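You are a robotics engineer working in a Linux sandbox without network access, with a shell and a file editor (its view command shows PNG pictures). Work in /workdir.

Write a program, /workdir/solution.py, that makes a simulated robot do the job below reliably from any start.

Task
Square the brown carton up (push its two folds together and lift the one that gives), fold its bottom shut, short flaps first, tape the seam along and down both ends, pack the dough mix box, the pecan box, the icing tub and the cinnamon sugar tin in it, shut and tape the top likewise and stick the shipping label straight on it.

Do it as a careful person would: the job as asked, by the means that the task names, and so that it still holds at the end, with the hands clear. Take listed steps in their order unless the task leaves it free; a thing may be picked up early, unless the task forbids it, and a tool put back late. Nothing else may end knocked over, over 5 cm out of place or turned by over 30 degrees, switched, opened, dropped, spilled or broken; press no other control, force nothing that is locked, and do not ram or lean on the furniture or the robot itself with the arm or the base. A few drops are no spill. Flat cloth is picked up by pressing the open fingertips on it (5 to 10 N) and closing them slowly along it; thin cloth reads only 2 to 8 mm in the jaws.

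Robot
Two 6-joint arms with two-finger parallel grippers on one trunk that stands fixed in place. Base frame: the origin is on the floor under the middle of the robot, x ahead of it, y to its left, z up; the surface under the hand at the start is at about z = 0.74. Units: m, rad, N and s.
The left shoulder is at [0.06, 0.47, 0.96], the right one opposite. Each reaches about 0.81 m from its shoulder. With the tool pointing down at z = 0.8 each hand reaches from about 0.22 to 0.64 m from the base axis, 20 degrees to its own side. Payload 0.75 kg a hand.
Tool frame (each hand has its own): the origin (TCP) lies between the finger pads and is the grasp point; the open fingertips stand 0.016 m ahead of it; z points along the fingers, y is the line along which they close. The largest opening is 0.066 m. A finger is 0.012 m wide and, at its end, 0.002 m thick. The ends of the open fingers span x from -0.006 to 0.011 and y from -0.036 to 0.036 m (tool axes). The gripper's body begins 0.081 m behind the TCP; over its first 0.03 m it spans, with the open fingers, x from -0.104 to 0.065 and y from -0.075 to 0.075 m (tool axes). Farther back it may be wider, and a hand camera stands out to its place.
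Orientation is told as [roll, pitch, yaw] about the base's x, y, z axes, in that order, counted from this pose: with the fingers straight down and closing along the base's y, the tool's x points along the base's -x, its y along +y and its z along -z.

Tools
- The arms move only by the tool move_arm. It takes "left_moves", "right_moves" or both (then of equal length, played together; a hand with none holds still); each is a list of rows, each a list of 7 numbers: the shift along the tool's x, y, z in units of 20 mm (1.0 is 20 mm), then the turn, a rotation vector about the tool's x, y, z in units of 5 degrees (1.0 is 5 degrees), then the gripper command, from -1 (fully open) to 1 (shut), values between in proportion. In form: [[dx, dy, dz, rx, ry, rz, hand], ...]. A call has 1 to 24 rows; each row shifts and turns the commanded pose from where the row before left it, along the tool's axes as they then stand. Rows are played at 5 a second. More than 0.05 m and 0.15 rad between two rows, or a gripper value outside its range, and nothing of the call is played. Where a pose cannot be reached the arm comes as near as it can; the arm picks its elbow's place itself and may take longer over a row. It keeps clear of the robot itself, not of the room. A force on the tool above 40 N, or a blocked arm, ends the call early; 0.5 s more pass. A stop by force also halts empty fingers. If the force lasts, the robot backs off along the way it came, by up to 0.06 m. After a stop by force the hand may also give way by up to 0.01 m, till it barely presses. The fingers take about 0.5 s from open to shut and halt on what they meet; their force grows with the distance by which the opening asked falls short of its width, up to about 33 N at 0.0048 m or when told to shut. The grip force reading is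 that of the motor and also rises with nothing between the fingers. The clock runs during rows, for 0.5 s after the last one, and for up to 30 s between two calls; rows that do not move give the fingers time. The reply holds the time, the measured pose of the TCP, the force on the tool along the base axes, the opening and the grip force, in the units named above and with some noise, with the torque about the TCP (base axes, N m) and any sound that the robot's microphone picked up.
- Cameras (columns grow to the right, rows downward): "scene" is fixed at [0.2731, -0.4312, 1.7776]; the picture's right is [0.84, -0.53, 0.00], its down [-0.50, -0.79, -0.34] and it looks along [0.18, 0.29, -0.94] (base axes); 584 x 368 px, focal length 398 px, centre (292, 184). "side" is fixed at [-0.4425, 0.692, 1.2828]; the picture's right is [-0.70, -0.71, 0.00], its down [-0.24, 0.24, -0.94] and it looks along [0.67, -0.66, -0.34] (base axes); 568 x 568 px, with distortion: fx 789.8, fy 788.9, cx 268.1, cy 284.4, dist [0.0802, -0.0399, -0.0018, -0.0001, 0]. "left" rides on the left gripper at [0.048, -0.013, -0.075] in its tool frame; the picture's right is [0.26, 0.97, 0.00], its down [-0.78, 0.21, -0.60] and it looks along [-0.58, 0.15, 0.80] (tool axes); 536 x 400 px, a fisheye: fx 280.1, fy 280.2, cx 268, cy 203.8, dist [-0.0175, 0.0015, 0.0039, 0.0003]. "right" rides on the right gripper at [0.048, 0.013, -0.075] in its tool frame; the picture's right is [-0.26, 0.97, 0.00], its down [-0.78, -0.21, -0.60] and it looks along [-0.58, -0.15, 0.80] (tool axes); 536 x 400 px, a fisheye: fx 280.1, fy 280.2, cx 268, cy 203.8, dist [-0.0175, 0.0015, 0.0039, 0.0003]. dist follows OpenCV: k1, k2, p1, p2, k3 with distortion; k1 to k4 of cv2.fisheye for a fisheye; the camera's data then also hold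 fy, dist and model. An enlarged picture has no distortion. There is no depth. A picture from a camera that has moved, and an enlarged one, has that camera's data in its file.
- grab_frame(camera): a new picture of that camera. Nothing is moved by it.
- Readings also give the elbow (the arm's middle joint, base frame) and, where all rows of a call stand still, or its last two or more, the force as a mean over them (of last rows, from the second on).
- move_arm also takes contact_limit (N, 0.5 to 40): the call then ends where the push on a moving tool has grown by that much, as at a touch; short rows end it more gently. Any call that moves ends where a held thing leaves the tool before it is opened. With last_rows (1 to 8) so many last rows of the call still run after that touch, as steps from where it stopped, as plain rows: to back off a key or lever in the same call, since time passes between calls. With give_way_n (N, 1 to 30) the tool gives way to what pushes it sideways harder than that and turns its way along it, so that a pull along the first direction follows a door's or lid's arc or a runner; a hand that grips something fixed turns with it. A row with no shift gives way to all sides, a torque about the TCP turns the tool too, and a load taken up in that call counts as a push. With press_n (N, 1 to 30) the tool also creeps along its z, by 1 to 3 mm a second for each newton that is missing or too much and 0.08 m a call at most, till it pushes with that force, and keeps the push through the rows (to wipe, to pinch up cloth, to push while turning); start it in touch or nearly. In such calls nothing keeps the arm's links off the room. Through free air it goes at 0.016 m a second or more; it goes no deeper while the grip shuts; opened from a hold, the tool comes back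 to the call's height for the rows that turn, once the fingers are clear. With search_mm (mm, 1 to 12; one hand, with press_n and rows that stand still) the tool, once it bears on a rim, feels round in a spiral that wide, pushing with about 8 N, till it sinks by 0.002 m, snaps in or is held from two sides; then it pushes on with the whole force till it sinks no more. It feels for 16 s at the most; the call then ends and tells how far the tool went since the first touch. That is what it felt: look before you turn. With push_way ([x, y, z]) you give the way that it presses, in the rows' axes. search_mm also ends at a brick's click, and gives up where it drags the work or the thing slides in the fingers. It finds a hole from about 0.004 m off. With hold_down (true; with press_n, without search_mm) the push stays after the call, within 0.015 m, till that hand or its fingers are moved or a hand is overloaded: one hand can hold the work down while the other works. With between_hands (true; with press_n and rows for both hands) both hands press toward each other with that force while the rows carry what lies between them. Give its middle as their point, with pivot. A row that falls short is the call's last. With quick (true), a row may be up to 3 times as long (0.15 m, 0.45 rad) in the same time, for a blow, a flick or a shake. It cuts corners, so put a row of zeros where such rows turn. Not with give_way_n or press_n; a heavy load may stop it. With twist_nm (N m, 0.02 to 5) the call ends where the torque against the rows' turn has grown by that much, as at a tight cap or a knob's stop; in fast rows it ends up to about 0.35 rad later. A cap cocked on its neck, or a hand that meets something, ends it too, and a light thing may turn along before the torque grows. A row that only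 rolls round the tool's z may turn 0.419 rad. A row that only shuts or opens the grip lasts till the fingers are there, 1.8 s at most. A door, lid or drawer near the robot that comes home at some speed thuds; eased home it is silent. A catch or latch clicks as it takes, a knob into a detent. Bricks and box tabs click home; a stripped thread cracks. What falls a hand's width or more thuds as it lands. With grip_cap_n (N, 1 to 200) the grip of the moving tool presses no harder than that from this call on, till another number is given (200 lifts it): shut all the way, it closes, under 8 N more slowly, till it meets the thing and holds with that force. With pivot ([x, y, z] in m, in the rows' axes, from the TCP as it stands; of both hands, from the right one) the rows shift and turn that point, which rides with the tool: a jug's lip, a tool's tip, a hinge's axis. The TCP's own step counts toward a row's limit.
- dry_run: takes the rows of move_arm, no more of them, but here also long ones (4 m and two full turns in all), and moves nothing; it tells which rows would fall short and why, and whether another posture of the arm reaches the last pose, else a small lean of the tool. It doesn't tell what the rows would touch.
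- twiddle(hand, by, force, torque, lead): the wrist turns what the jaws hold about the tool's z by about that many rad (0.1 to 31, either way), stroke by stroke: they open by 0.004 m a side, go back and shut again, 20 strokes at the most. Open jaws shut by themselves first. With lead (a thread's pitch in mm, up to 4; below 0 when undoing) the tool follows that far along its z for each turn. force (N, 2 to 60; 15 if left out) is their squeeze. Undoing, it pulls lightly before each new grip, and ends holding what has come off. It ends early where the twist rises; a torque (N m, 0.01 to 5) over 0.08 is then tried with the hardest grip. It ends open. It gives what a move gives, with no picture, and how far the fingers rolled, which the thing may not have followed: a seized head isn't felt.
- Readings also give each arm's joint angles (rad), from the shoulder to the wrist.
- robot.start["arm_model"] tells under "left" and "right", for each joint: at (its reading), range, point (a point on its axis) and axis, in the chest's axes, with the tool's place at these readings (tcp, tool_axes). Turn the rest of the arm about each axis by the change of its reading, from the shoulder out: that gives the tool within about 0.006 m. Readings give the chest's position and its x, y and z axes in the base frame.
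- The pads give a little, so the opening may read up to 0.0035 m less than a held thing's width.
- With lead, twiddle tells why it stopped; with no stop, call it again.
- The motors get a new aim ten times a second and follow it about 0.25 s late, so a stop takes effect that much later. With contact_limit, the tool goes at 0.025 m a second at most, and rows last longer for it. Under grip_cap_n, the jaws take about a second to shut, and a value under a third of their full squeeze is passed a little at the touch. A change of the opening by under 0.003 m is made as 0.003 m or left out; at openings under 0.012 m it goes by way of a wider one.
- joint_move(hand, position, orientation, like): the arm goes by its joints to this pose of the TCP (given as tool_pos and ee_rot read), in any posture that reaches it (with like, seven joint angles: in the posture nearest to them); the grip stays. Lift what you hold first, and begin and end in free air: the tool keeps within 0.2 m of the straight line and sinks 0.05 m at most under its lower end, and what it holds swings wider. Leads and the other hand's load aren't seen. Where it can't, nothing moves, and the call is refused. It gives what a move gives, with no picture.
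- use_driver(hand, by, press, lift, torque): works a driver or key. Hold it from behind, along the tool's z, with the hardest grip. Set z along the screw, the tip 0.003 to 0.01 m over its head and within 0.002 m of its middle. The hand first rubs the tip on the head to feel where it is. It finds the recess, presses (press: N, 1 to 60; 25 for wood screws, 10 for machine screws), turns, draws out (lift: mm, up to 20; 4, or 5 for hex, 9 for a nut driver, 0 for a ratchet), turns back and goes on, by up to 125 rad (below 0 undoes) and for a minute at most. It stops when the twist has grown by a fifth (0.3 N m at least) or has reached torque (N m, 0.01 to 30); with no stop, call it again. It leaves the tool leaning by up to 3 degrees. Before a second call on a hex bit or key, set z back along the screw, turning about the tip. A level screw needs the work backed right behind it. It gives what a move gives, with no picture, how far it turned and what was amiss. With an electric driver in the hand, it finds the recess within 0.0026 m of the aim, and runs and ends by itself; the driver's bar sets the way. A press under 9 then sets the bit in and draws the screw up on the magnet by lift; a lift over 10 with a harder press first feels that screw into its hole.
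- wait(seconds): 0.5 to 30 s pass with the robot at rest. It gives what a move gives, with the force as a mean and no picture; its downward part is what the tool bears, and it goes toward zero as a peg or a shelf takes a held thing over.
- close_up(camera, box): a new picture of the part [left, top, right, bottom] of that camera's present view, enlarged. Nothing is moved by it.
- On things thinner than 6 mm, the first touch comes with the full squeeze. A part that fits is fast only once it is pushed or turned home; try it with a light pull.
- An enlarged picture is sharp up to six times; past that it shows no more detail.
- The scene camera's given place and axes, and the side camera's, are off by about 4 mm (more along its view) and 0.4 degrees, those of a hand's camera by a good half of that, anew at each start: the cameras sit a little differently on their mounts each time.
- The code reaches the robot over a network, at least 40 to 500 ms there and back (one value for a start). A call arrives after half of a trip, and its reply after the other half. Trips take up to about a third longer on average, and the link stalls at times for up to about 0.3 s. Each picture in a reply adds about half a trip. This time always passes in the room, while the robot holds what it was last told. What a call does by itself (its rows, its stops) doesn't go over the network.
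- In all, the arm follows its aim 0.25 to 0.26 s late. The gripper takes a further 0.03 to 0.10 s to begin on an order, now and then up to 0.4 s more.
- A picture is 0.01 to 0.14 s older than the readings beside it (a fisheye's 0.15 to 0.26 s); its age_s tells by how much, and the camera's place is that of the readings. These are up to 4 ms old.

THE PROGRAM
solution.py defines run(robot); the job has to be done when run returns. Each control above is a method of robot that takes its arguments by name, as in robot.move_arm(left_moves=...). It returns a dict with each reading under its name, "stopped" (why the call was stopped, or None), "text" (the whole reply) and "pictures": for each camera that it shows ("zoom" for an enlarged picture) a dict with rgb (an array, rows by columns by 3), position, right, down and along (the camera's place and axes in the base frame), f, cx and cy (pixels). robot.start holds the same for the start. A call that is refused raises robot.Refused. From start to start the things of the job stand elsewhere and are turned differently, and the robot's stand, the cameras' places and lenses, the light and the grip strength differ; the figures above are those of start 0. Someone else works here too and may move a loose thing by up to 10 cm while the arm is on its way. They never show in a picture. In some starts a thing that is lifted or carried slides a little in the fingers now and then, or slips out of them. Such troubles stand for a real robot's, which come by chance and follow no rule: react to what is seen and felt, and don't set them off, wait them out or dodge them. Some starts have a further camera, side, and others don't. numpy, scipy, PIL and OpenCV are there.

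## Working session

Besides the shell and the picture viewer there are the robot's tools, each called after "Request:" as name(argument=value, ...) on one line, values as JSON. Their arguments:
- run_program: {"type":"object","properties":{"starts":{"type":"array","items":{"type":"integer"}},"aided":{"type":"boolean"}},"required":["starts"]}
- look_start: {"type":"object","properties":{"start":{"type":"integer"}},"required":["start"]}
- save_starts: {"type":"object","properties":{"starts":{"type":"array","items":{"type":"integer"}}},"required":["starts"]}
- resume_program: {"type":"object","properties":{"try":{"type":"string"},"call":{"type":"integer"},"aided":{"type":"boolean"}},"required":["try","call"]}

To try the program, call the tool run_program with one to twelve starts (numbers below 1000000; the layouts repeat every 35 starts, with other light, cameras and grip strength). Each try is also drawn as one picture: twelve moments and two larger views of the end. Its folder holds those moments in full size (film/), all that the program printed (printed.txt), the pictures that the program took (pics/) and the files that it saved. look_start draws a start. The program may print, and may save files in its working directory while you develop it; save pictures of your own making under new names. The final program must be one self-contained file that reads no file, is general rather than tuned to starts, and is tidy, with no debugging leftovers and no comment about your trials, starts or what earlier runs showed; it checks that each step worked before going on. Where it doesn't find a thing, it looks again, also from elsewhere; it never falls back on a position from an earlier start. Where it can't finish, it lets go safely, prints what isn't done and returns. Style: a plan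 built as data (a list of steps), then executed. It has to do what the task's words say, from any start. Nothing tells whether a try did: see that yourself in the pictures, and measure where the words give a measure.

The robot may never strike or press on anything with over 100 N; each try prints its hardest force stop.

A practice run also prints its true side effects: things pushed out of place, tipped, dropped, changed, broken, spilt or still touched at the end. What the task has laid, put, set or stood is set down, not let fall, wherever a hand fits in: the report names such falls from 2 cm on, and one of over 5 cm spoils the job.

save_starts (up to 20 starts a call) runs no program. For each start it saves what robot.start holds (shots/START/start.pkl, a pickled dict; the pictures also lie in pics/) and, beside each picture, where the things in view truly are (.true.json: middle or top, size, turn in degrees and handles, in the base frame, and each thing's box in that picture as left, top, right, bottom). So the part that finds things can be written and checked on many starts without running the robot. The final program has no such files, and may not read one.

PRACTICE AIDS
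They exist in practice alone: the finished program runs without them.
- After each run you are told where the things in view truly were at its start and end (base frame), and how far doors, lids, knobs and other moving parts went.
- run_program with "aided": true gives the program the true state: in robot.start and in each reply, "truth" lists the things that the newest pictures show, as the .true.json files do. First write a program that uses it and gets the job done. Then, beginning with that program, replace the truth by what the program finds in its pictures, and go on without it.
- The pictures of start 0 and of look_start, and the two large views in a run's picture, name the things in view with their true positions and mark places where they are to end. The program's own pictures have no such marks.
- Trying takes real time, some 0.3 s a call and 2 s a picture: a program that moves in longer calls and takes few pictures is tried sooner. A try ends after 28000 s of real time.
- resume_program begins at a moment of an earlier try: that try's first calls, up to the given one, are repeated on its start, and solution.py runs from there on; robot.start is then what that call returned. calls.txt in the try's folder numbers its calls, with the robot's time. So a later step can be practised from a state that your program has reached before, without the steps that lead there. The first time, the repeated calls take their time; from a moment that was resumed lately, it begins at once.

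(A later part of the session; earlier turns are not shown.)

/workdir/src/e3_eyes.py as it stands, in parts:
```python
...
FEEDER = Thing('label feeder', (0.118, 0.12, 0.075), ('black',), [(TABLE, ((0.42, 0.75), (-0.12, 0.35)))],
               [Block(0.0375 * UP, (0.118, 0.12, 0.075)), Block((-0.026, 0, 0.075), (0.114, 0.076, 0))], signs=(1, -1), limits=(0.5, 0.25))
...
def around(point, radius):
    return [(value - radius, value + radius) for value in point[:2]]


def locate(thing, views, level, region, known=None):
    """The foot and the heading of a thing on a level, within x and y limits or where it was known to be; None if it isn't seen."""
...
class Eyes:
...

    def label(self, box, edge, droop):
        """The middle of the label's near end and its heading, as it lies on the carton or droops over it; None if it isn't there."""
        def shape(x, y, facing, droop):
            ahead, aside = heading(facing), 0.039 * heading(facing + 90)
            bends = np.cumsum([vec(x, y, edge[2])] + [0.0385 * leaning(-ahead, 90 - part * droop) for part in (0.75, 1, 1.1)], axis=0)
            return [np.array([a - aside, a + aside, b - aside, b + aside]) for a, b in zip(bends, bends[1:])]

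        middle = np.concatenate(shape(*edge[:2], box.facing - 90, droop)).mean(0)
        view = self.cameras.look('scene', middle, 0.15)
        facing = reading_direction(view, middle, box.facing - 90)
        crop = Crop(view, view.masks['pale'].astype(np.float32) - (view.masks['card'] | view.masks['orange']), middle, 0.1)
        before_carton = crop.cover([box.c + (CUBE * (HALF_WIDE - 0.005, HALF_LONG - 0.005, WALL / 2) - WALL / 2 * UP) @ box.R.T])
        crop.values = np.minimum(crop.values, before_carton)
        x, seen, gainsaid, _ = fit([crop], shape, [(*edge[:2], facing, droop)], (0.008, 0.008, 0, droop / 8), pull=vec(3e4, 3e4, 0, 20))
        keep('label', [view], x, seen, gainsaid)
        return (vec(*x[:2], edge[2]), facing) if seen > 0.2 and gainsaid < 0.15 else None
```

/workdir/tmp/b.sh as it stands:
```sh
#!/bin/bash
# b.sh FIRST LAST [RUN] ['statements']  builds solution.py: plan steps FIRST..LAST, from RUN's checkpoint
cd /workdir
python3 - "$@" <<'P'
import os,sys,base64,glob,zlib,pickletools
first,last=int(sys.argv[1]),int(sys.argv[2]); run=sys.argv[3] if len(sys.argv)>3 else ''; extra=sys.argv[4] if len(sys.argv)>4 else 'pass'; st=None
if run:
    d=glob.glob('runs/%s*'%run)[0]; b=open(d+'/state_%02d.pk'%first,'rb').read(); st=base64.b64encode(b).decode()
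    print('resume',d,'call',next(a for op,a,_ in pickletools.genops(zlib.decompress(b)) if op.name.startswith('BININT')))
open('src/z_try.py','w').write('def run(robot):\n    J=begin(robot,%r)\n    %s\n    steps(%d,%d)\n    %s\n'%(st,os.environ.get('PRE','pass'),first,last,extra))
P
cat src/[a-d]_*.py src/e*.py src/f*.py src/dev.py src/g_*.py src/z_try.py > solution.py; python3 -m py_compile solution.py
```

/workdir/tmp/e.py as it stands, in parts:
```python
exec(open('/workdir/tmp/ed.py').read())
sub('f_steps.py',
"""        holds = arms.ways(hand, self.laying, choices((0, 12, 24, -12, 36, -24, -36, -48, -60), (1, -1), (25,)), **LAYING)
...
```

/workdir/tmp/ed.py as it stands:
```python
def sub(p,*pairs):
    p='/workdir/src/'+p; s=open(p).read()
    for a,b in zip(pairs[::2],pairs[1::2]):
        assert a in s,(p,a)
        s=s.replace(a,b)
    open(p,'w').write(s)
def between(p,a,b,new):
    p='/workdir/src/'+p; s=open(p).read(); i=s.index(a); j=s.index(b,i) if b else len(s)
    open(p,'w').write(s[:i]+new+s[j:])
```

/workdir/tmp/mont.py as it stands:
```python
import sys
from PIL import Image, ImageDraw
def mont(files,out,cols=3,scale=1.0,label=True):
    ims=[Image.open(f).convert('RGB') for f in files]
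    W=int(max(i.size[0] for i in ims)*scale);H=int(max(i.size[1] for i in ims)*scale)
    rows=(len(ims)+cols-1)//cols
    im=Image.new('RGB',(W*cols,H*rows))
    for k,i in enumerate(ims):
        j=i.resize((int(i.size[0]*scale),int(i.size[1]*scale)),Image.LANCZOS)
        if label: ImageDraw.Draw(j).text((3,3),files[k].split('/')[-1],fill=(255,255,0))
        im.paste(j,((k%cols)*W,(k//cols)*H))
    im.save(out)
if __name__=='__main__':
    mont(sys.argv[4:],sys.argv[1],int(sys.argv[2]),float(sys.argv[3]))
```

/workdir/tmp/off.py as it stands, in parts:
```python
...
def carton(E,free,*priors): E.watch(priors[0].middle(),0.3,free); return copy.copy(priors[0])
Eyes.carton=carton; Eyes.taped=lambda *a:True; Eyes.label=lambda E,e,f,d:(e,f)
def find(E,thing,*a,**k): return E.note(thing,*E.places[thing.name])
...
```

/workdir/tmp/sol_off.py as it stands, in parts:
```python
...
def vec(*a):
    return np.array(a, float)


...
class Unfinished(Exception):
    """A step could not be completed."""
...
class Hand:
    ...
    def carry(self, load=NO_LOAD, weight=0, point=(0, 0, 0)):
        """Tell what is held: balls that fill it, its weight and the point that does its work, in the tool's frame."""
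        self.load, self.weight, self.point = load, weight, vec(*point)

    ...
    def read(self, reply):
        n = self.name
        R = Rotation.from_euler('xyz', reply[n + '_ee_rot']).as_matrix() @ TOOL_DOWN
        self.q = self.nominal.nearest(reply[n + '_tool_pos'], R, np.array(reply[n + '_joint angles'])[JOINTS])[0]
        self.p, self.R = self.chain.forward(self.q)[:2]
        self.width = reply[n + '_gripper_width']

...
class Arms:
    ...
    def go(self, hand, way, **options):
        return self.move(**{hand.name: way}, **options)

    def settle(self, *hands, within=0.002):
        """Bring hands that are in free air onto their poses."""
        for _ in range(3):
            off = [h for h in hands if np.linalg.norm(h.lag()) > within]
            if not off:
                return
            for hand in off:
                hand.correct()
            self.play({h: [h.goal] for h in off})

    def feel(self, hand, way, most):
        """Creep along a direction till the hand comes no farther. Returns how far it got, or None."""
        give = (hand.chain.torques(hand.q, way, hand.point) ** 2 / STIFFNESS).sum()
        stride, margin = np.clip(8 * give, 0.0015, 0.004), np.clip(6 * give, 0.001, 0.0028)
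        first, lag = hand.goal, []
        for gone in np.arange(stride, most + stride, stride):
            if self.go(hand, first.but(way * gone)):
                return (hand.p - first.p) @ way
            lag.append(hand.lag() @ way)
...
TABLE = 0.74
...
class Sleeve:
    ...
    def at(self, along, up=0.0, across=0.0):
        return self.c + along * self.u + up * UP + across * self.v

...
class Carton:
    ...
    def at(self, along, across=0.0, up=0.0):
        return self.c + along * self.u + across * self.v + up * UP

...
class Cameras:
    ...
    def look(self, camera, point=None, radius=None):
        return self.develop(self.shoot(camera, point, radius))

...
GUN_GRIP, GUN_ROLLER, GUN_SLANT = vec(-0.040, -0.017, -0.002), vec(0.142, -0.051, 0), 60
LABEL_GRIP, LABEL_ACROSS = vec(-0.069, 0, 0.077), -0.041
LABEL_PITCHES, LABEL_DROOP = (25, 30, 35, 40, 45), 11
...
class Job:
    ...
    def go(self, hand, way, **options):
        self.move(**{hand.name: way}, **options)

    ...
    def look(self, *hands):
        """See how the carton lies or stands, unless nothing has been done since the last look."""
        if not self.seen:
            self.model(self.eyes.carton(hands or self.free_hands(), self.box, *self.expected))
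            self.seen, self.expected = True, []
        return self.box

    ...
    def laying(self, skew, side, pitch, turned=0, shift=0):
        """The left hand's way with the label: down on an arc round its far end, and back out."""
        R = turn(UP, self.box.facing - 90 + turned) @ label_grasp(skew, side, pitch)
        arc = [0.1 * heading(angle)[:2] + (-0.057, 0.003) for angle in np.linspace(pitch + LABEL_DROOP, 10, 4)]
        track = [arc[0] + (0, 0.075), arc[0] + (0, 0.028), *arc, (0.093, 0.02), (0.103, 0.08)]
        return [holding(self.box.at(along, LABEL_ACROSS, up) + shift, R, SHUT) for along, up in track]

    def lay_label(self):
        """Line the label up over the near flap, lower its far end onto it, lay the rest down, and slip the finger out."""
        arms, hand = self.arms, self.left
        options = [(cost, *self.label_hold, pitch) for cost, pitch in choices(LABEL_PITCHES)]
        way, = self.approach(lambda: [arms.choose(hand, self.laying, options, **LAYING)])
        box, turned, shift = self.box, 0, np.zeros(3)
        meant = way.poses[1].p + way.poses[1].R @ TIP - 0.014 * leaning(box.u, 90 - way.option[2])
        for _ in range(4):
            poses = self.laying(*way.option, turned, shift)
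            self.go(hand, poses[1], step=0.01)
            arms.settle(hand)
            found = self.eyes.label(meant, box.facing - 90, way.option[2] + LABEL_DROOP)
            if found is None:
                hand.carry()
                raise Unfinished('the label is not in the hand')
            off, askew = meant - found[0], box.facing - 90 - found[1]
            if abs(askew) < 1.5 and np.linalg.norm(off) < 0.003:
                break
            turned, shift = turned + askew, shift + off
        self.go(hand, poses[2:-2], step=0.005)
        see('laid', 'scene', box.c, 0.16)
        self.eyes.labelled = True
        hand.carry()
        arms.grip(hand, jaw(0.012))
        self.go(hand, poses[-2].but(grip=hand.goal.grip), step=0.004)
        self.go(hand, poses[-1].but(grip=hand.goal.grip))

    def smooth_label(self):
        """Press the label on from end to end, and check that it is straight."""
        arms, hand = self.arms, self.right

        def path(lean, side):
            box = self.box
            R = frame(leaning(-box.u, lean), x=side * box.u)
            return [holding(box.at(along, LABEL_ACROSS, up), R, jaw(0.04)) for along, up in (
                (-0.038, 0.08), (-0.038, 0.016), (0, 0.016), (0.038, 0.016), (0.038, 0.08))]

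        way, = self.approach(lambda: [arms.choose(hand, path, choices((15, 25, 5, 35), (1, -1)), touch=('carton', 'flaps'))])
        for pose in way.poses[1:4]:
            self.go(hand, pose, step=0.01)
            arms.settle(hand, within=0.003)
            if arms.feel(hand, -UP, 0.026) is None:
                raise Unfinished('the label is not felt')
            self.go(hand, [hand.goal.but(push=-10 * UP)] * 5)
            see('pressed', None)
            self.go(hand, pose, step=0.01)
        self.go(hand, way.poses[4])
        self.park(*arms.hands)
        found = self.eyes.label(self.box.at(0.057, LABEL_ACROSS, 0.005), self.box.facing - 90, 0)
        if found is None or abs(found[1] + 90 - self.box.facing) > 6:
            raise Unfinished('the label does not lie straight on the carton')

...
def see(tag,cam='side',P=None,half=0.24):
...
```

```bash
cd /workdir; cat src/e1_lens.py | sed -n 60,135p; cat src/dev.py | head -120 | cut -c1-220; ls runs/134_start231/film
```

```text
            return camera, View(self.robot.grab_frame(camera=camera)['pictures'][camera]), self.hands[camera].q
        if point is None:
            return camera, View(self.robot.grab_frame(camera=camera)['pictures'][camera]), None
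        size = vec(*self.scene.rgb.shape[1::-1])
        half = np.minimum(radius * self.scene.f / np.linalg.norm(point - self.scene.p), size / 2)
        middle = np.clip(self.scene.project(point), half, size - half)
        box = [float(v) for v in (*(middle - half), *(middle + half))]
        return camera, View(self.robot.close_up(camera=camera, box=box)['pictures']['zoom']), None

    def develop(self, shot):
        """A picture with its true place and its pixels sorted by colour; those of the arms count as unknown."""
        camera = shot[0]
        view = self.true(*shot, self.errors[camera])
        view.masks = self.palettes[camera].sort(view.rgb)
        blind = self.arms_in(view) if camera == 'scene' else self.palettes[camera].blind
        for name in ('black', 'plain'):
            view.masks[name] &= ~blind
        return view

    def arms_in(self, view):
        """The pixels of a picture that the hands and the forearms may cover."""
        covered = np.zeros(view.rgb.shape[:2], np.uint8)
        for hand in self.hands.values():
            for centre, radius in zip(*balls(hand, hand.q, hand.width)):
                size = (radius + 0.012) * view.f[0] / np.linalg.norm(centre - view.p)
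                cv2.circle(covered, [int(v) for v in view.project(centre).clip(-9999, 9999)], int(size), 1, -1)
        return covered > 0

    def look(self, camera, point=None, radius=None):
        return self.develop(self.shoot(camera, point, radius))

    def calibrate(self, shots):
        """Find the errors of joints and cameras that make the rays to each landmark meet. Tells whether they do."""
        marks = [landmarks(view) for _, view, _ in shots]
        links = []
        for i, j in itertools.combinations([k for k, found in enumerate(marks) if found], 2):
            a, b = alike(marks[i], marks[j])
            if shots[j][0] != 'scene':
                links += [(i, j, *marks[i][1][m], *marks[j][1][n]) for m, n in list(zip(a, b))[::1 + len(a) // 80]]
        if len(links) < 200:
            return False
        links = np.array(links)
        i, j = links[:, :2].T.astype(int)
        spread = np.r_[SCENE_SPREAD, ARM_SPREAD, ARM_SPREAD]

        def errors(x):
            return dict(zip(self.errors, np.split(x * spread, (6, 18))))

        def misses(x):
            error = errors(x)
            views = [self.true(*shot, error[shot[0]]) for shot in shots]
            p, R = np.array([view.p for view in views]), np.array([view.R for view in views])
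            a, b = np.einsum('nij,nj->ni', R[i], links[:, 2:5]), np.einsum('nij,nj->ni', R[j], links[:, 5:])
            na, nb = np.cross(p[j] - p[i], a), np.cross(p[j] - p[i], b)
            return (na * b).sum(1) / np.sqrt((na ** 2 + nb ** 2).sum(1) + 1e-12)

        x = np.zeros(len(spread))
        for scale in (0.05, 0.03, 0.02, 0.01, 0.005, 0.003, 0.002, 0.002, 0.002, 0.002):
            miss = misses(x)
            slopes = np.array([(misses(x + 1e-4 * e) - miss) / 1e-4 for e in np.eye(len(x))])
            weighted = slopes * (scale / (scale ** 2 + miss ** 2)) ** 2
            x -= np.linalg.solve(weighted @ slopes.T + np.eye(len(x)), weighted @ miss + x)
        self.errors = errors(x)
        self.palettes = {name: Palette([view for camera, view, _ in shots if camera == name]) for name in self.errors}
        for name, hand in self.hands.items():
            hand.chain = hand.nominal.shifted(self.errors[name][:6])
            hand.read(self.arms.reply)
            hand.goal = Pose(*hand.chain.forward(hand.goal_q)[:2], hand.goal.grip)
        met = np.abs(misses(x)) < 0.004
        log('calib',len(links),met.mean(),np.median(np.abs(misses(x)))*280)
        return met.mean() > 0.6


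np.set_printoptions(precision=4, suppress=True, linewidth=200)
LOG=open('log.txt','a'); J=None; CAM='side'
def bearing(v): return np.arctan2(v[1],v[0])/DEG
def log(*a): print(*a,file=LOG,flush=True)
def truth(r,name):
    for t in r.get('truth',[]):
        if t['name']==name: return t
def brief(T):
    o=[]
    for t in T:
        n=t['name']
        if n=='brown carton': o.append('BOX%.0f,%.0f,%.0f/y%.0f/t%s'%(*np.array(t['centre'])*1000,t['yaw'],t['tilt']))
        elif 'now' in t and (abs(t['now'])>2.5 and 'back wall' not in n and 'right wall' not in n): o.append(''.join(w[0] if w!='back' else 'K' for w in n.split()[2:]).replace('f','F',1).replace('bF','b').replace('tF','t
        elif n in [g.name for g in GOODS] and isinstance(J.box,Carton) and t['centre'][0]>0.2: o.append('%s%.0f,%.0f,%.0f/%s'%(n[:3],*((np.array(t['centre'])-J.box.c)@J.box.R*1000),t['tilt']))
        elif n=='shipping label' and (len(J.left.load) and not J.left.weight or abs(t['centre'][2]-0.815)>0.002): o.append('LAB%.0f,%.0f,%.0f/y%.0f/t%s'%(*np.array(t['centre'])*1000,t['yaw'],t['tilt']))
        elif n=='label feeder': o.append('FEED%.0f,%.0f/y%.0f'%(*np.array(t['centre'][:2])*1000,t['yaw']))
        elif "gun" in n and isinstance(J.box,Carton) and (t['tilt'] or len(J.right.load)): o.append('GUN%.0f,%.0f,%.0f/t%s'%(*((np.array(t['centre'])-J.box.c)@J.box.R*1000),t['tilt']))
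    return ' '.join(sorted(o))
def short(o): return '('+','.join('' if isinstance(x,Hand) else short(x[-1:]) if isinstance(x,list) else short(x) if isinstance(x,tuple) else 'S%.0f,%.0f,%.0f'%(*(x.c-J.box.c)[:2]*1000,x.facing-J.box.facing) if isinstanc
def note(tag,*ways):
    log(tag,' | '.join('%s %s m%.2f'%(w.hand.name[0],short(w.option),w.merit) for w in ways))
def see(tag,cam='side',P=None,half=0.24):
    A=J.arms; T=[]
    if cam:
        if cam=='side' and not has_side(): cam='scene'
        V=VIEWS.get(cam) or VIEWS.setdefault(cam,look(cam)); P=vec(0.4,-0.17,0.92) if P is None else P
        h=half*V.f[0]/np.linalg.norm(P-V.p); c=V.project(P); H,W=V.rgb.shape[:2]; h=min(h,H/2-1); c=np.clip(c,h,vec(W,H)-h)
        T=A.robot.close_up(camera=cam,box=[float(x) for x in (*(c-h),*(c+h))]).get('truth',[])
    else: T=A.reply.get('truth',[])
    s=f"{tag} #{CALLS[0]} "
    for h in A.hands:
        t=str(np.round((h.p-h.goal.p)*1000).astype(int))
        if h.side>0 and np.linalg.norm(h.p-PREV[0])<0.001: continue
        if h.side>0: PREV[0]=h.p
        if np.abs(h.q-PARK).max()>0.1: s+=f"|{h.name[0]} e{np.round((h.p-h.goal.p)*1000).astype(int)} F{np.round(A.reply[h.name+'_ft_force']).astype(int)} w{h.width*1000:.1f} "
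    b=brief(T).split(); new=[x for x in b if x not in LAST]; LAST[:]=b or LAST
    log(s,A.heard.replace('heard: ','*'),' '.join(new)); A.heard=''
FEEL=[]; PREV=[0]; VIEWS={}; CALLS=[0]; LAST=[]
TRUE={}
class Counted:
    def __init__(s,r): s.r=r; s.start=r.start; s.Refused=r.Refused
    def __getattr__(s,n):
        def f(**k):
            try: r=getattr(s.r,n)(**k)
            except s.Refused as e:
                if n=='joint_move': log('  REFUSED',str(e)[:230],np.round(np.array(k['like'])[JOINTS]/DEG).astype(int),'from',np.round((J.left if k['hand']=='left' else J.right).q/DEG).astype(int))
                raise
            CALLS[0]+=1
            TRUE.update({t['name']:dict(t,call=CALLS[0]) for t in r.get('truth',[])}); return r
        return f
import pickle,io,zlib,base64,traceback
def freeze(o):
    class P(pickle.Pickler):
        def persistent_id(s,x):
            if isinstance(x,Counted): return 'ROBOT'
            if isinstance(x,type) and globals().get(x.__name__) is x and x is not Rotation: return x.__name__
    f=io.BytesIO(); P(f).dump(o); return zlib.compress(f.getvalue(),3)
def thaw(b,robot=None):
    class U(pickle.Unpickler):
        def persistent_load(s,n): return robot if n=='ROBOT' else globals()[n]
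    return U(io.BytesIO(zlib.decompress(b))).load()
def keep(tag,views,x,*rest):
    log('  ',tag,np.round(x,3),np.round(rest,2),'|',' '.join(w for w in brief([t for t in TRUE.values() if t['call']>CALLS[0]-25]).split() if w[:3] in ('BOX','LAB') or w[:2] in ('lw','Ft','Kt','Fb','Kb') and w[2:]!='90')
    bare=[copy.copy(v) for v in views]
    for v in bare: v.masks=None
    open('view_%04d_%s.pk'%(CALLS[0],tag),'wb').write(freeze(dict(views=bare,x=x,true={n:t for n,t in TRUE.items() if t['call']>CALLS[0]-25},box=J.box)))
def checkpoint(k):
    E=J.eyes; shots=vars(E).pop('shots',None)
    if shots: dump('cal',errors=E.cameras.errors,shots=shots); showcal(E)
    E.views=[]; E.cameras.scene.rgb=E.cameras.scene.rgb*0; r=J.arms.reply; J.arms.reply=None
    open('state_%02d.pk'%k,'wb').write(freeze((CALLS[0],J))); J.arms.reply=r
def begin(robot,state=None):
    global J
    if state: CALLS[0],J=thaw(base64.b64decode(state),Counted(robot)); J.arms.reply=robot.start; [vars(J).setdefault(k,v) for k,v in dict(held={},taped=False,gun_place=None).items()]; vars(J.arms).setdefault('refused',[]
    else: J=Job(Counted(robot))
    return J
ATT=[4]
def failed(e):
    print(CALLS[0],e)
    tb=traceback.extract_tb(e.__traceback__)[1:]
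    log('UNF #%d'%CALLS[0],str(e).replace('a move was stopped: stopped in ','')[:90],'@',' '.join('%s:%d'%(f.name,f.lineno) for f in tb)); see('failed')
def steps(first,last):
    for k in range(first,min(last+1,len(PLAN))):
        name,*actions=PLAN[k]; log('==',k,name,'#%d'%CALLS[0])
        if J.carry_out(actions): log('GAVE UP',name); ATTEMPTS>1 and J.carry_out(PLAN[-1][1:]); return
        checkpoint(k+1)
def resync(robot,calls):
    J.arms.take(robot.start); CALLS[0]=calls
    for h in J.arms.hands: h.halted()
def why(A,hand,make,options,touch=(),ignore=(),width=0.0,gap=0.02):
    out=[]
    for o in options:
        P=make(*o[1:]); w=np.maximum(width,[0.033*(1-p.grip) for p in P])
        for fl in (0,1):
            q,room=hand.chain.inverse(np.array([p.p for p in P]),np.array([p.R for p in P]),fl)
            g=A.gaps(hand,q,w,touch,ignore); j=np.abs(np.diff(q,axis=0)).max(initial=0)
            names=[n for n in A.room if n not in ignore and A.gaps(hand,q,w,touch,[m for m in A.room if m!=n]).min()<0.003]
            sc=min((room.min()-0.07)/0.2,(np.abs(q[:,4]).min()-0.2)/0.2,g.min()/gap,(1-j)*3)
            out.append((sc,'%s fl%d room %.2f@%d q5 %.0f@%d jump %.2f gap %.0f@%d %s q%s'%(o[1:],fl,room.min(),room.argmin(),np.abs(q[:,4]).min()/DEG,np.abs(q[:,4]).argmin(),j,g.min()*1000,g.argmin(),names,np.round(q[roo
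    for s in sorted(out,reverse=True)[:4]: log('   ',s[1])
_choose=Mover.choose
def choose(A,hand,make,options,**k):
    try: return _choose(A,hand,make,options,**k)
    except Unfinished: why(A,hand,make,options,**k); raise
Mover.choose=choose
def look(c): return View(J.arms.robot.grab_frame(camera=c)['pictures'][c])
def has_side():
    if 'side' not in VIEWS:
        try: VIEWS['side']=look('side')
        except J.arms.robot.Refused: VIEWS['side']=None
    return VIEWS['side'] is not None
def gun_rel(tag):
    h=J.right; see(tag,P=h.p,half=0.2); r=J.arms.robot.grab_frame(camera='right'); g=truth(r,'red tape gun')
    if g: log('   gun',g['yaw'],g['tilt'],'in tool',np.round((np.array(g['centre'])-h.p)@h.R*1000),'slant',round(np.arccos(-h.R[2,2])/DEG),'w',h.width)
def tell(tag,cam=None,half=0.13):
    A=J.arms; h=J.right; B=J.box; P=h.p+h.R@h.point
    T=A.reply.get('truth',[])
    if cam:
00_0s.png
01_46s.png
02_95s.png
03_143s.png
04_228s.png
05_339s.png
06_536s.png
07_696s.png
08_861s.png
09_1007s.png
10_1240s.png
11_1497s.png
```

```bash
cd /workdir; python3 tmp/mont.py tmp/a.png 4 0.6 runs/134_start231/pics/{954,960,966,973,981,989}_zoom.png runs/134_start231/pics/953_left.png runs/134_start231/film/11_1497s.png
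```

```text
(no output)
```

View /workdir/tmp/a.png

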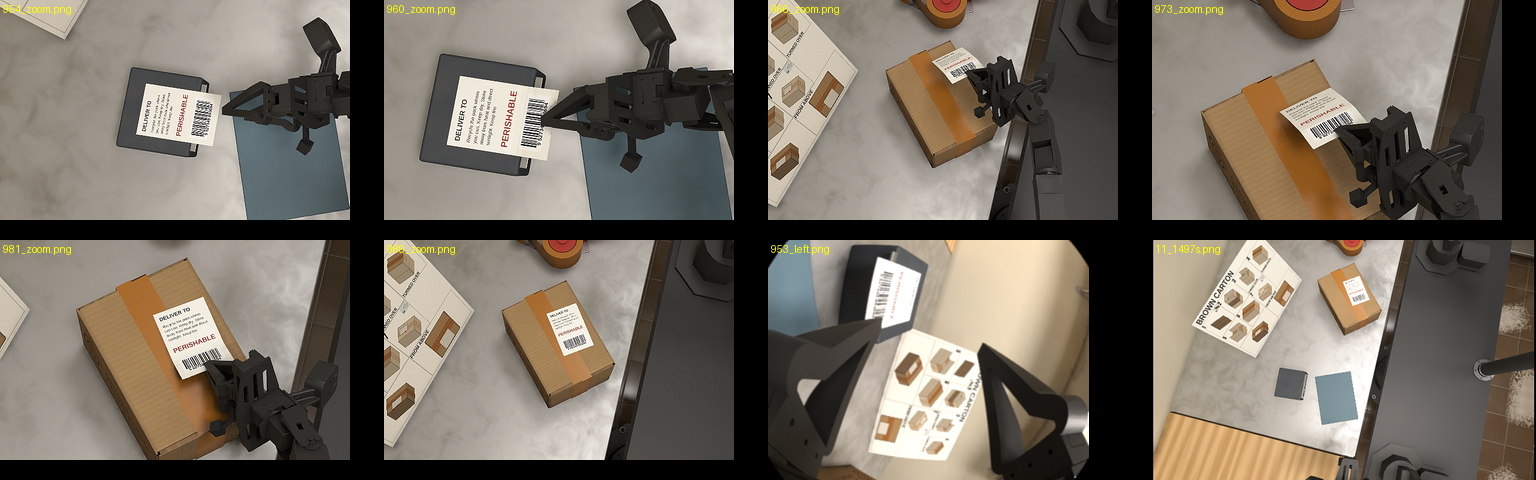

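```bash
cd /workdir; python3 - <<'P'
exec(open('/workdir/tmp/ed.py').read())
between('f_steps.py',"        for _ in range(4):\n            poses = self.laying(*way.option, turned, shift)","        see('laid'",'''        for _ in range(3):
            self.go(hand, self.laying(*way.option, turned, shift)[1], step=0.01)
            arms.settle(hand)
            found = self.eyes.label(box, meant, way.option[2] + LABEL_DROOP)
            if found is None and self.eyes.label_on_feeder():
                hand.carry()
                raise Unfinished('the label has stayed on the feeder')
            if found is None:
                break
            off, askew = meant - found[0], box.facing - 90 - found[1]
            turned, shift = turned + askew, np.clip(shift + off, -0.012, 0.012)
            if abs(askew) < 1.5 and np.linalg.norm(off) < 0.005:
                break
        poses = self.laying(*way.option, turned, shift)
        self.go(hand, poses[1:-2], step=0.005)
''')
sub('f_steps.py',"vec(-0.069, 0, 0.077), -0.041","vec(-0.069, 0, 0.077), -0.038",
"self.eyes.label(self.box.at(0.057, LABEL_ACROSS, 0.005), self.box.facing - 90, 0)","self.eyes.label(self.box, self.box.at(0.057, LABEL_ACROSS, 0.005), 0)")
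sub('e3_eyes.py','''    def label(self, box, edge, droop):''','''    def label_on_feeder(self):
        known = self.places[FEEDER.name]
        return bool(locate(FEEDER, [self.cameras.look('scene', known[0], 0.2)], TABLE, around(known[0], 0.12), known))

    def label(self, box, edge, droop):''')
P
sed -i 's/Eyes.label=lambda E,e,f,d:(e,f)/Eyes.label=lambda E,b,e,d:(e,b.facing-90)/' tmp/off.py
tmp/b.sh 0 21; cp solution.py tmp/sol_off.py; cat tmp/pre.txt; cat tmp/lab.txt; cat runs/134_start213/log.txt | cut -c1-250 | sed -n '1,200p' | grep -A60 '== 5'
```

```text
J.floor={J.left:0,J.right:0}; J.seen=True
ws=J.slidings()
if ws: J.box=ws[0].option[1][-1]
try:
    squared(); J.seen=True; J.stand_up(); OUT[:]=[o[-4:] if o[0]!='!' else o for o in OUT]
except Unfinished as e: OUT.append('SQ UNF '+str(e))
for g in GOODS: J.room.pop(g.name,None)
rng=np.random.default_rng(s); f0=E.places[FEEDER.name]; bad=0; ms=[]
for rep in range(12):
    for h in J.arms.hands: h.chain=h.nominal.shifted(rng.normal(0,1,6)*vec(1,0.3,0.15,2.5,2,2)*DEG*1.3); h.carry(); put(h,Pose(*h.chain.forward(PARK)[:2],OPEN),PARK)
    E.note(FEEDER,f0[0]+(*rng.normal(0,0.006,2),0),f0[1]+rng.normal(0,2))
    stood(0.853,(90,90,90,90),(rng.uniform(-0.005,0.025),rng.uniform(-0.012,0.012),rng.uniform(-5,5))); J.seen=True; n=len(OUT)
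    try: J.fetch_label(); J.lay_label(); ms.append(float(OUT[n].split(')')[-1])); OUT[n:]=[o for o in OUT[n:] if o[0]=='!']
    except Unfinished as e: bad+=1; OUT[n:]=OUT[n:n+2] if bad<2 else []
OUT.insert(0,'%s bad %d min %.1f'%(round(f0[1]),bad,min(ms,default=0)))
== 5 square the carton #178
   Sleeve [ 0.453 -0.087  0.6    1.   ] [0.96 0.02 0.1 ] | BOX457,-83,742/y-89/t0
approach 
approach l (-0.025,S0,0,0,(0,0.045),24,0) m1.54 | r (-0.025,S0,0,0,(0,0.045),5) m1.86
   Sleeve [ 0.454 -0.087  0.6    1.   ] [0.92 0.01 0.03] | BOX457,-83,742/y-89/t0
   floor left 1.9
   floor left 2.1
   floor right 4.4
   floor right 4.3
pushed #223 |l e[-54 -41   4] F[-10  14   3] w65.9 |r e[-14  45   3] F[-7 -4  3] w65.9   BOX439,-119,742/y-80/t0
k6 0.0049 #225 |l e[-43 -35   3] F[ 11 -12  -7] w65.5 |r e[-14  38   1] F[11  4 -6] w65.9   BOX439,-121,742/y-79/t0
UNF #226 the fold does not give @ unfold:1391
failed #228 |l e[-10  -8   1] F[-13  12   3] w65.9 |r e[-2 11  1] F[2 1 5] w65.9   
   Sleeve [ 0.435 -0.126 10.6    1.   ] [0.96 0.02 0.09] | BOX439,-121,742/y-79/t0
approach 
UNF #244 there is no room for the hands at the folds @ unfold:1377 approach:1245 plan:1372
failed #245 |l e[0 0 0] F[-2  6 -1] w65.5 |r e[-1 -1  0] F[5 0 4] w65.9   
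   Sleeve [ 0.435 -0.127 10.6    1.   ] [0.96 0.02 0.1 ] | BOX439,-121,742/y-79/t0
approach 
UNF #259 there is no room for the hands at the folds @ unfold:1377 approach:1245 plan:1372
failed #260 |l e[-1  0  0] F[-2  7 -1] w65.5 |r e[0 0 0] F[5 0 4] w65.9   
   Sleeve [ 0.435 -0.124 10.6    1.   ] [0.96 0.02 0.1 ] | BOX439,-121,742/y-79/t0
approach 
UNF #274 there is no room for the hands at the folds @ unfold:1377 approach:1245 plan:1372
failed #275 |l e[-1  0  1] F[-4  6 -1] w65.5 |r e[-1 -1  0] F[ 6 -2  3] w65.9   
   Sleeve [ 0.436 -0.125 10.36   1.   ] [0.96 0.02 0.1 ] | BOX439,-121,742/y-79/t0
approach 
UNF #289 there is no room for the hands at the folds @ unfold:1377 approach:1245 plan:1372
failed #290 |l e[-1  0  0] F[-3  8 -2] w65.5 |r e[-1  0  0] F[ 6 -3  5] w65.9   
GAVE UP square the carton
```

```bash
cd /workdir; ls runs/134_start213/pics | grep png | tr '\n' ' ' | tail -c 900; grep -h 'floor right' runs/134*/log.txt runs/132*/log.txt | tr -s ' \n' ' '; echo; grep -h 'approach l (.*S0' runs/134*/log.txt runs/132*/log.txt
```

```text
000_left.png 000_right.png 000_scene.png 000_side.png 006_zoom.png 007_zoom.png 008_zoom.png 013_left.png 019_left.png 027_left.png 034_left.png 040_left.png 048_left.png 057_right.png 063_right.png 072_right.png 079_right.png 085_right.png 093_right.png 100_right.png 105_left.png 106_zoom.png 134_left.png 135_zoom.png 161_left.png 162_zoom.png 186_left.png 187_zoom.png 217_zoom.png 221_left.png 224_right.png 230_zoom.png 232_right.png 258_scene.png 259_zoom.png 263_side.png 264_zoom.png 274_zoom.png 278_left.png 281_right.png 282_zoom.png 290_zoom.png 294_left.png 298_right.png 299_zoom.png 307_zoom.png 311_left.png 314_right.png 315_zoom.png 323_zoom.png 327_left.png 330_right.png 331_zoom.png  floor right 4.4 floor right 4.3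 floor right 1.7 floor right 1.6 floor right -0.9 floor right -0.8 floor right 8.9 floor right 4.2 floor right 4.1 floor right 6.8 floor right 3.9 floor right 3.7 floor right 0.9 floor right 1.0 floor right 2.1 floor right 2.0 floor right 2.1 floor right 1.8 floor right 3.7 floor right -0.6 floor right -0.6 floor right 0.2 floor right 0.1 floor right 0.6 floor right 0.2 floor right 1.9 floor right 1.9 floor right 2.4 floor right 1.9 floor right 8.5 floor right 1.5 floor right 1.3 floor right 3.4 floor right 2.8 floor right 3.0 floor right 3.0 floor right 4.0 floor right 3.9 floor right 4.1 floor right 3.5 
approach l (-0.025,S0,0,0,(0,0.045),24,0) m1.54 | r (-0.025,S0,0,0,(0,0.045),5) m1.86
approach l (0,S0,0,0,(0,0.07),24,0) m1.21 | r (0,S0,0,0,(0,0.07),20) m1.98
approach l (0,S0,0,0,(0,0.046),24,0) m1.35 | r (0,S0,0,0,(0,0.046),20) m1.98
approach l (0,S0,0,0,(0,0),34,0) m1.77 | r (0,S0,0,0,(0,0),20) m1.98
approach l (-0.025,S0,0,0,(0,0),34,0) m1.85 | r (-0.025,S0,0,0,(0,0),20) m1.98
approach l (0,S0,0,0,(0,0),45,0) m1.60 | r (0,S0,0,0,(0,0),20) m1.97
approach l (-0.025,S0,0,0,(0,0.029),24,0) m1.99 | r (-0.025,S0,0,0,(0,0.029),20) m1.98
approach l (0,S0,0,0,(0,0.013),45,0) m1.73 | r (0,S0,0,0,(0,0.013),20) m1.98
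approach l (0,S0,0,0,(0,0.017),55,0) m1.51 | r (0,S0,0,0,(0,0.017),20) m1.98
approach l (0,S0,0,0,(0,0),45,0) m1.75 | r (0,S0,0,0,(0,0),20) m1.98
approach l (-0.025,S0,0,0,(0,0),45,0) m1.79 | r (-0.025,S0,0,0,(0,0),20) m1.98
approach l (-0.025,S0,0,0,(0,0.062),45,0) m1.22 | r (-0.025,S0,0,0,(0,0.062),20) m1.98
```

```bash
cd /workdir; cd runs/134_start213/pics; python3 ../../../tmp/mont.py /workdir/tmp/a.png 3 0.9 230_zoom.png 232_right.png 258_scene.png 259_zoom.png 263_side.png 264_zoom.png
```

```text
(no output)
```

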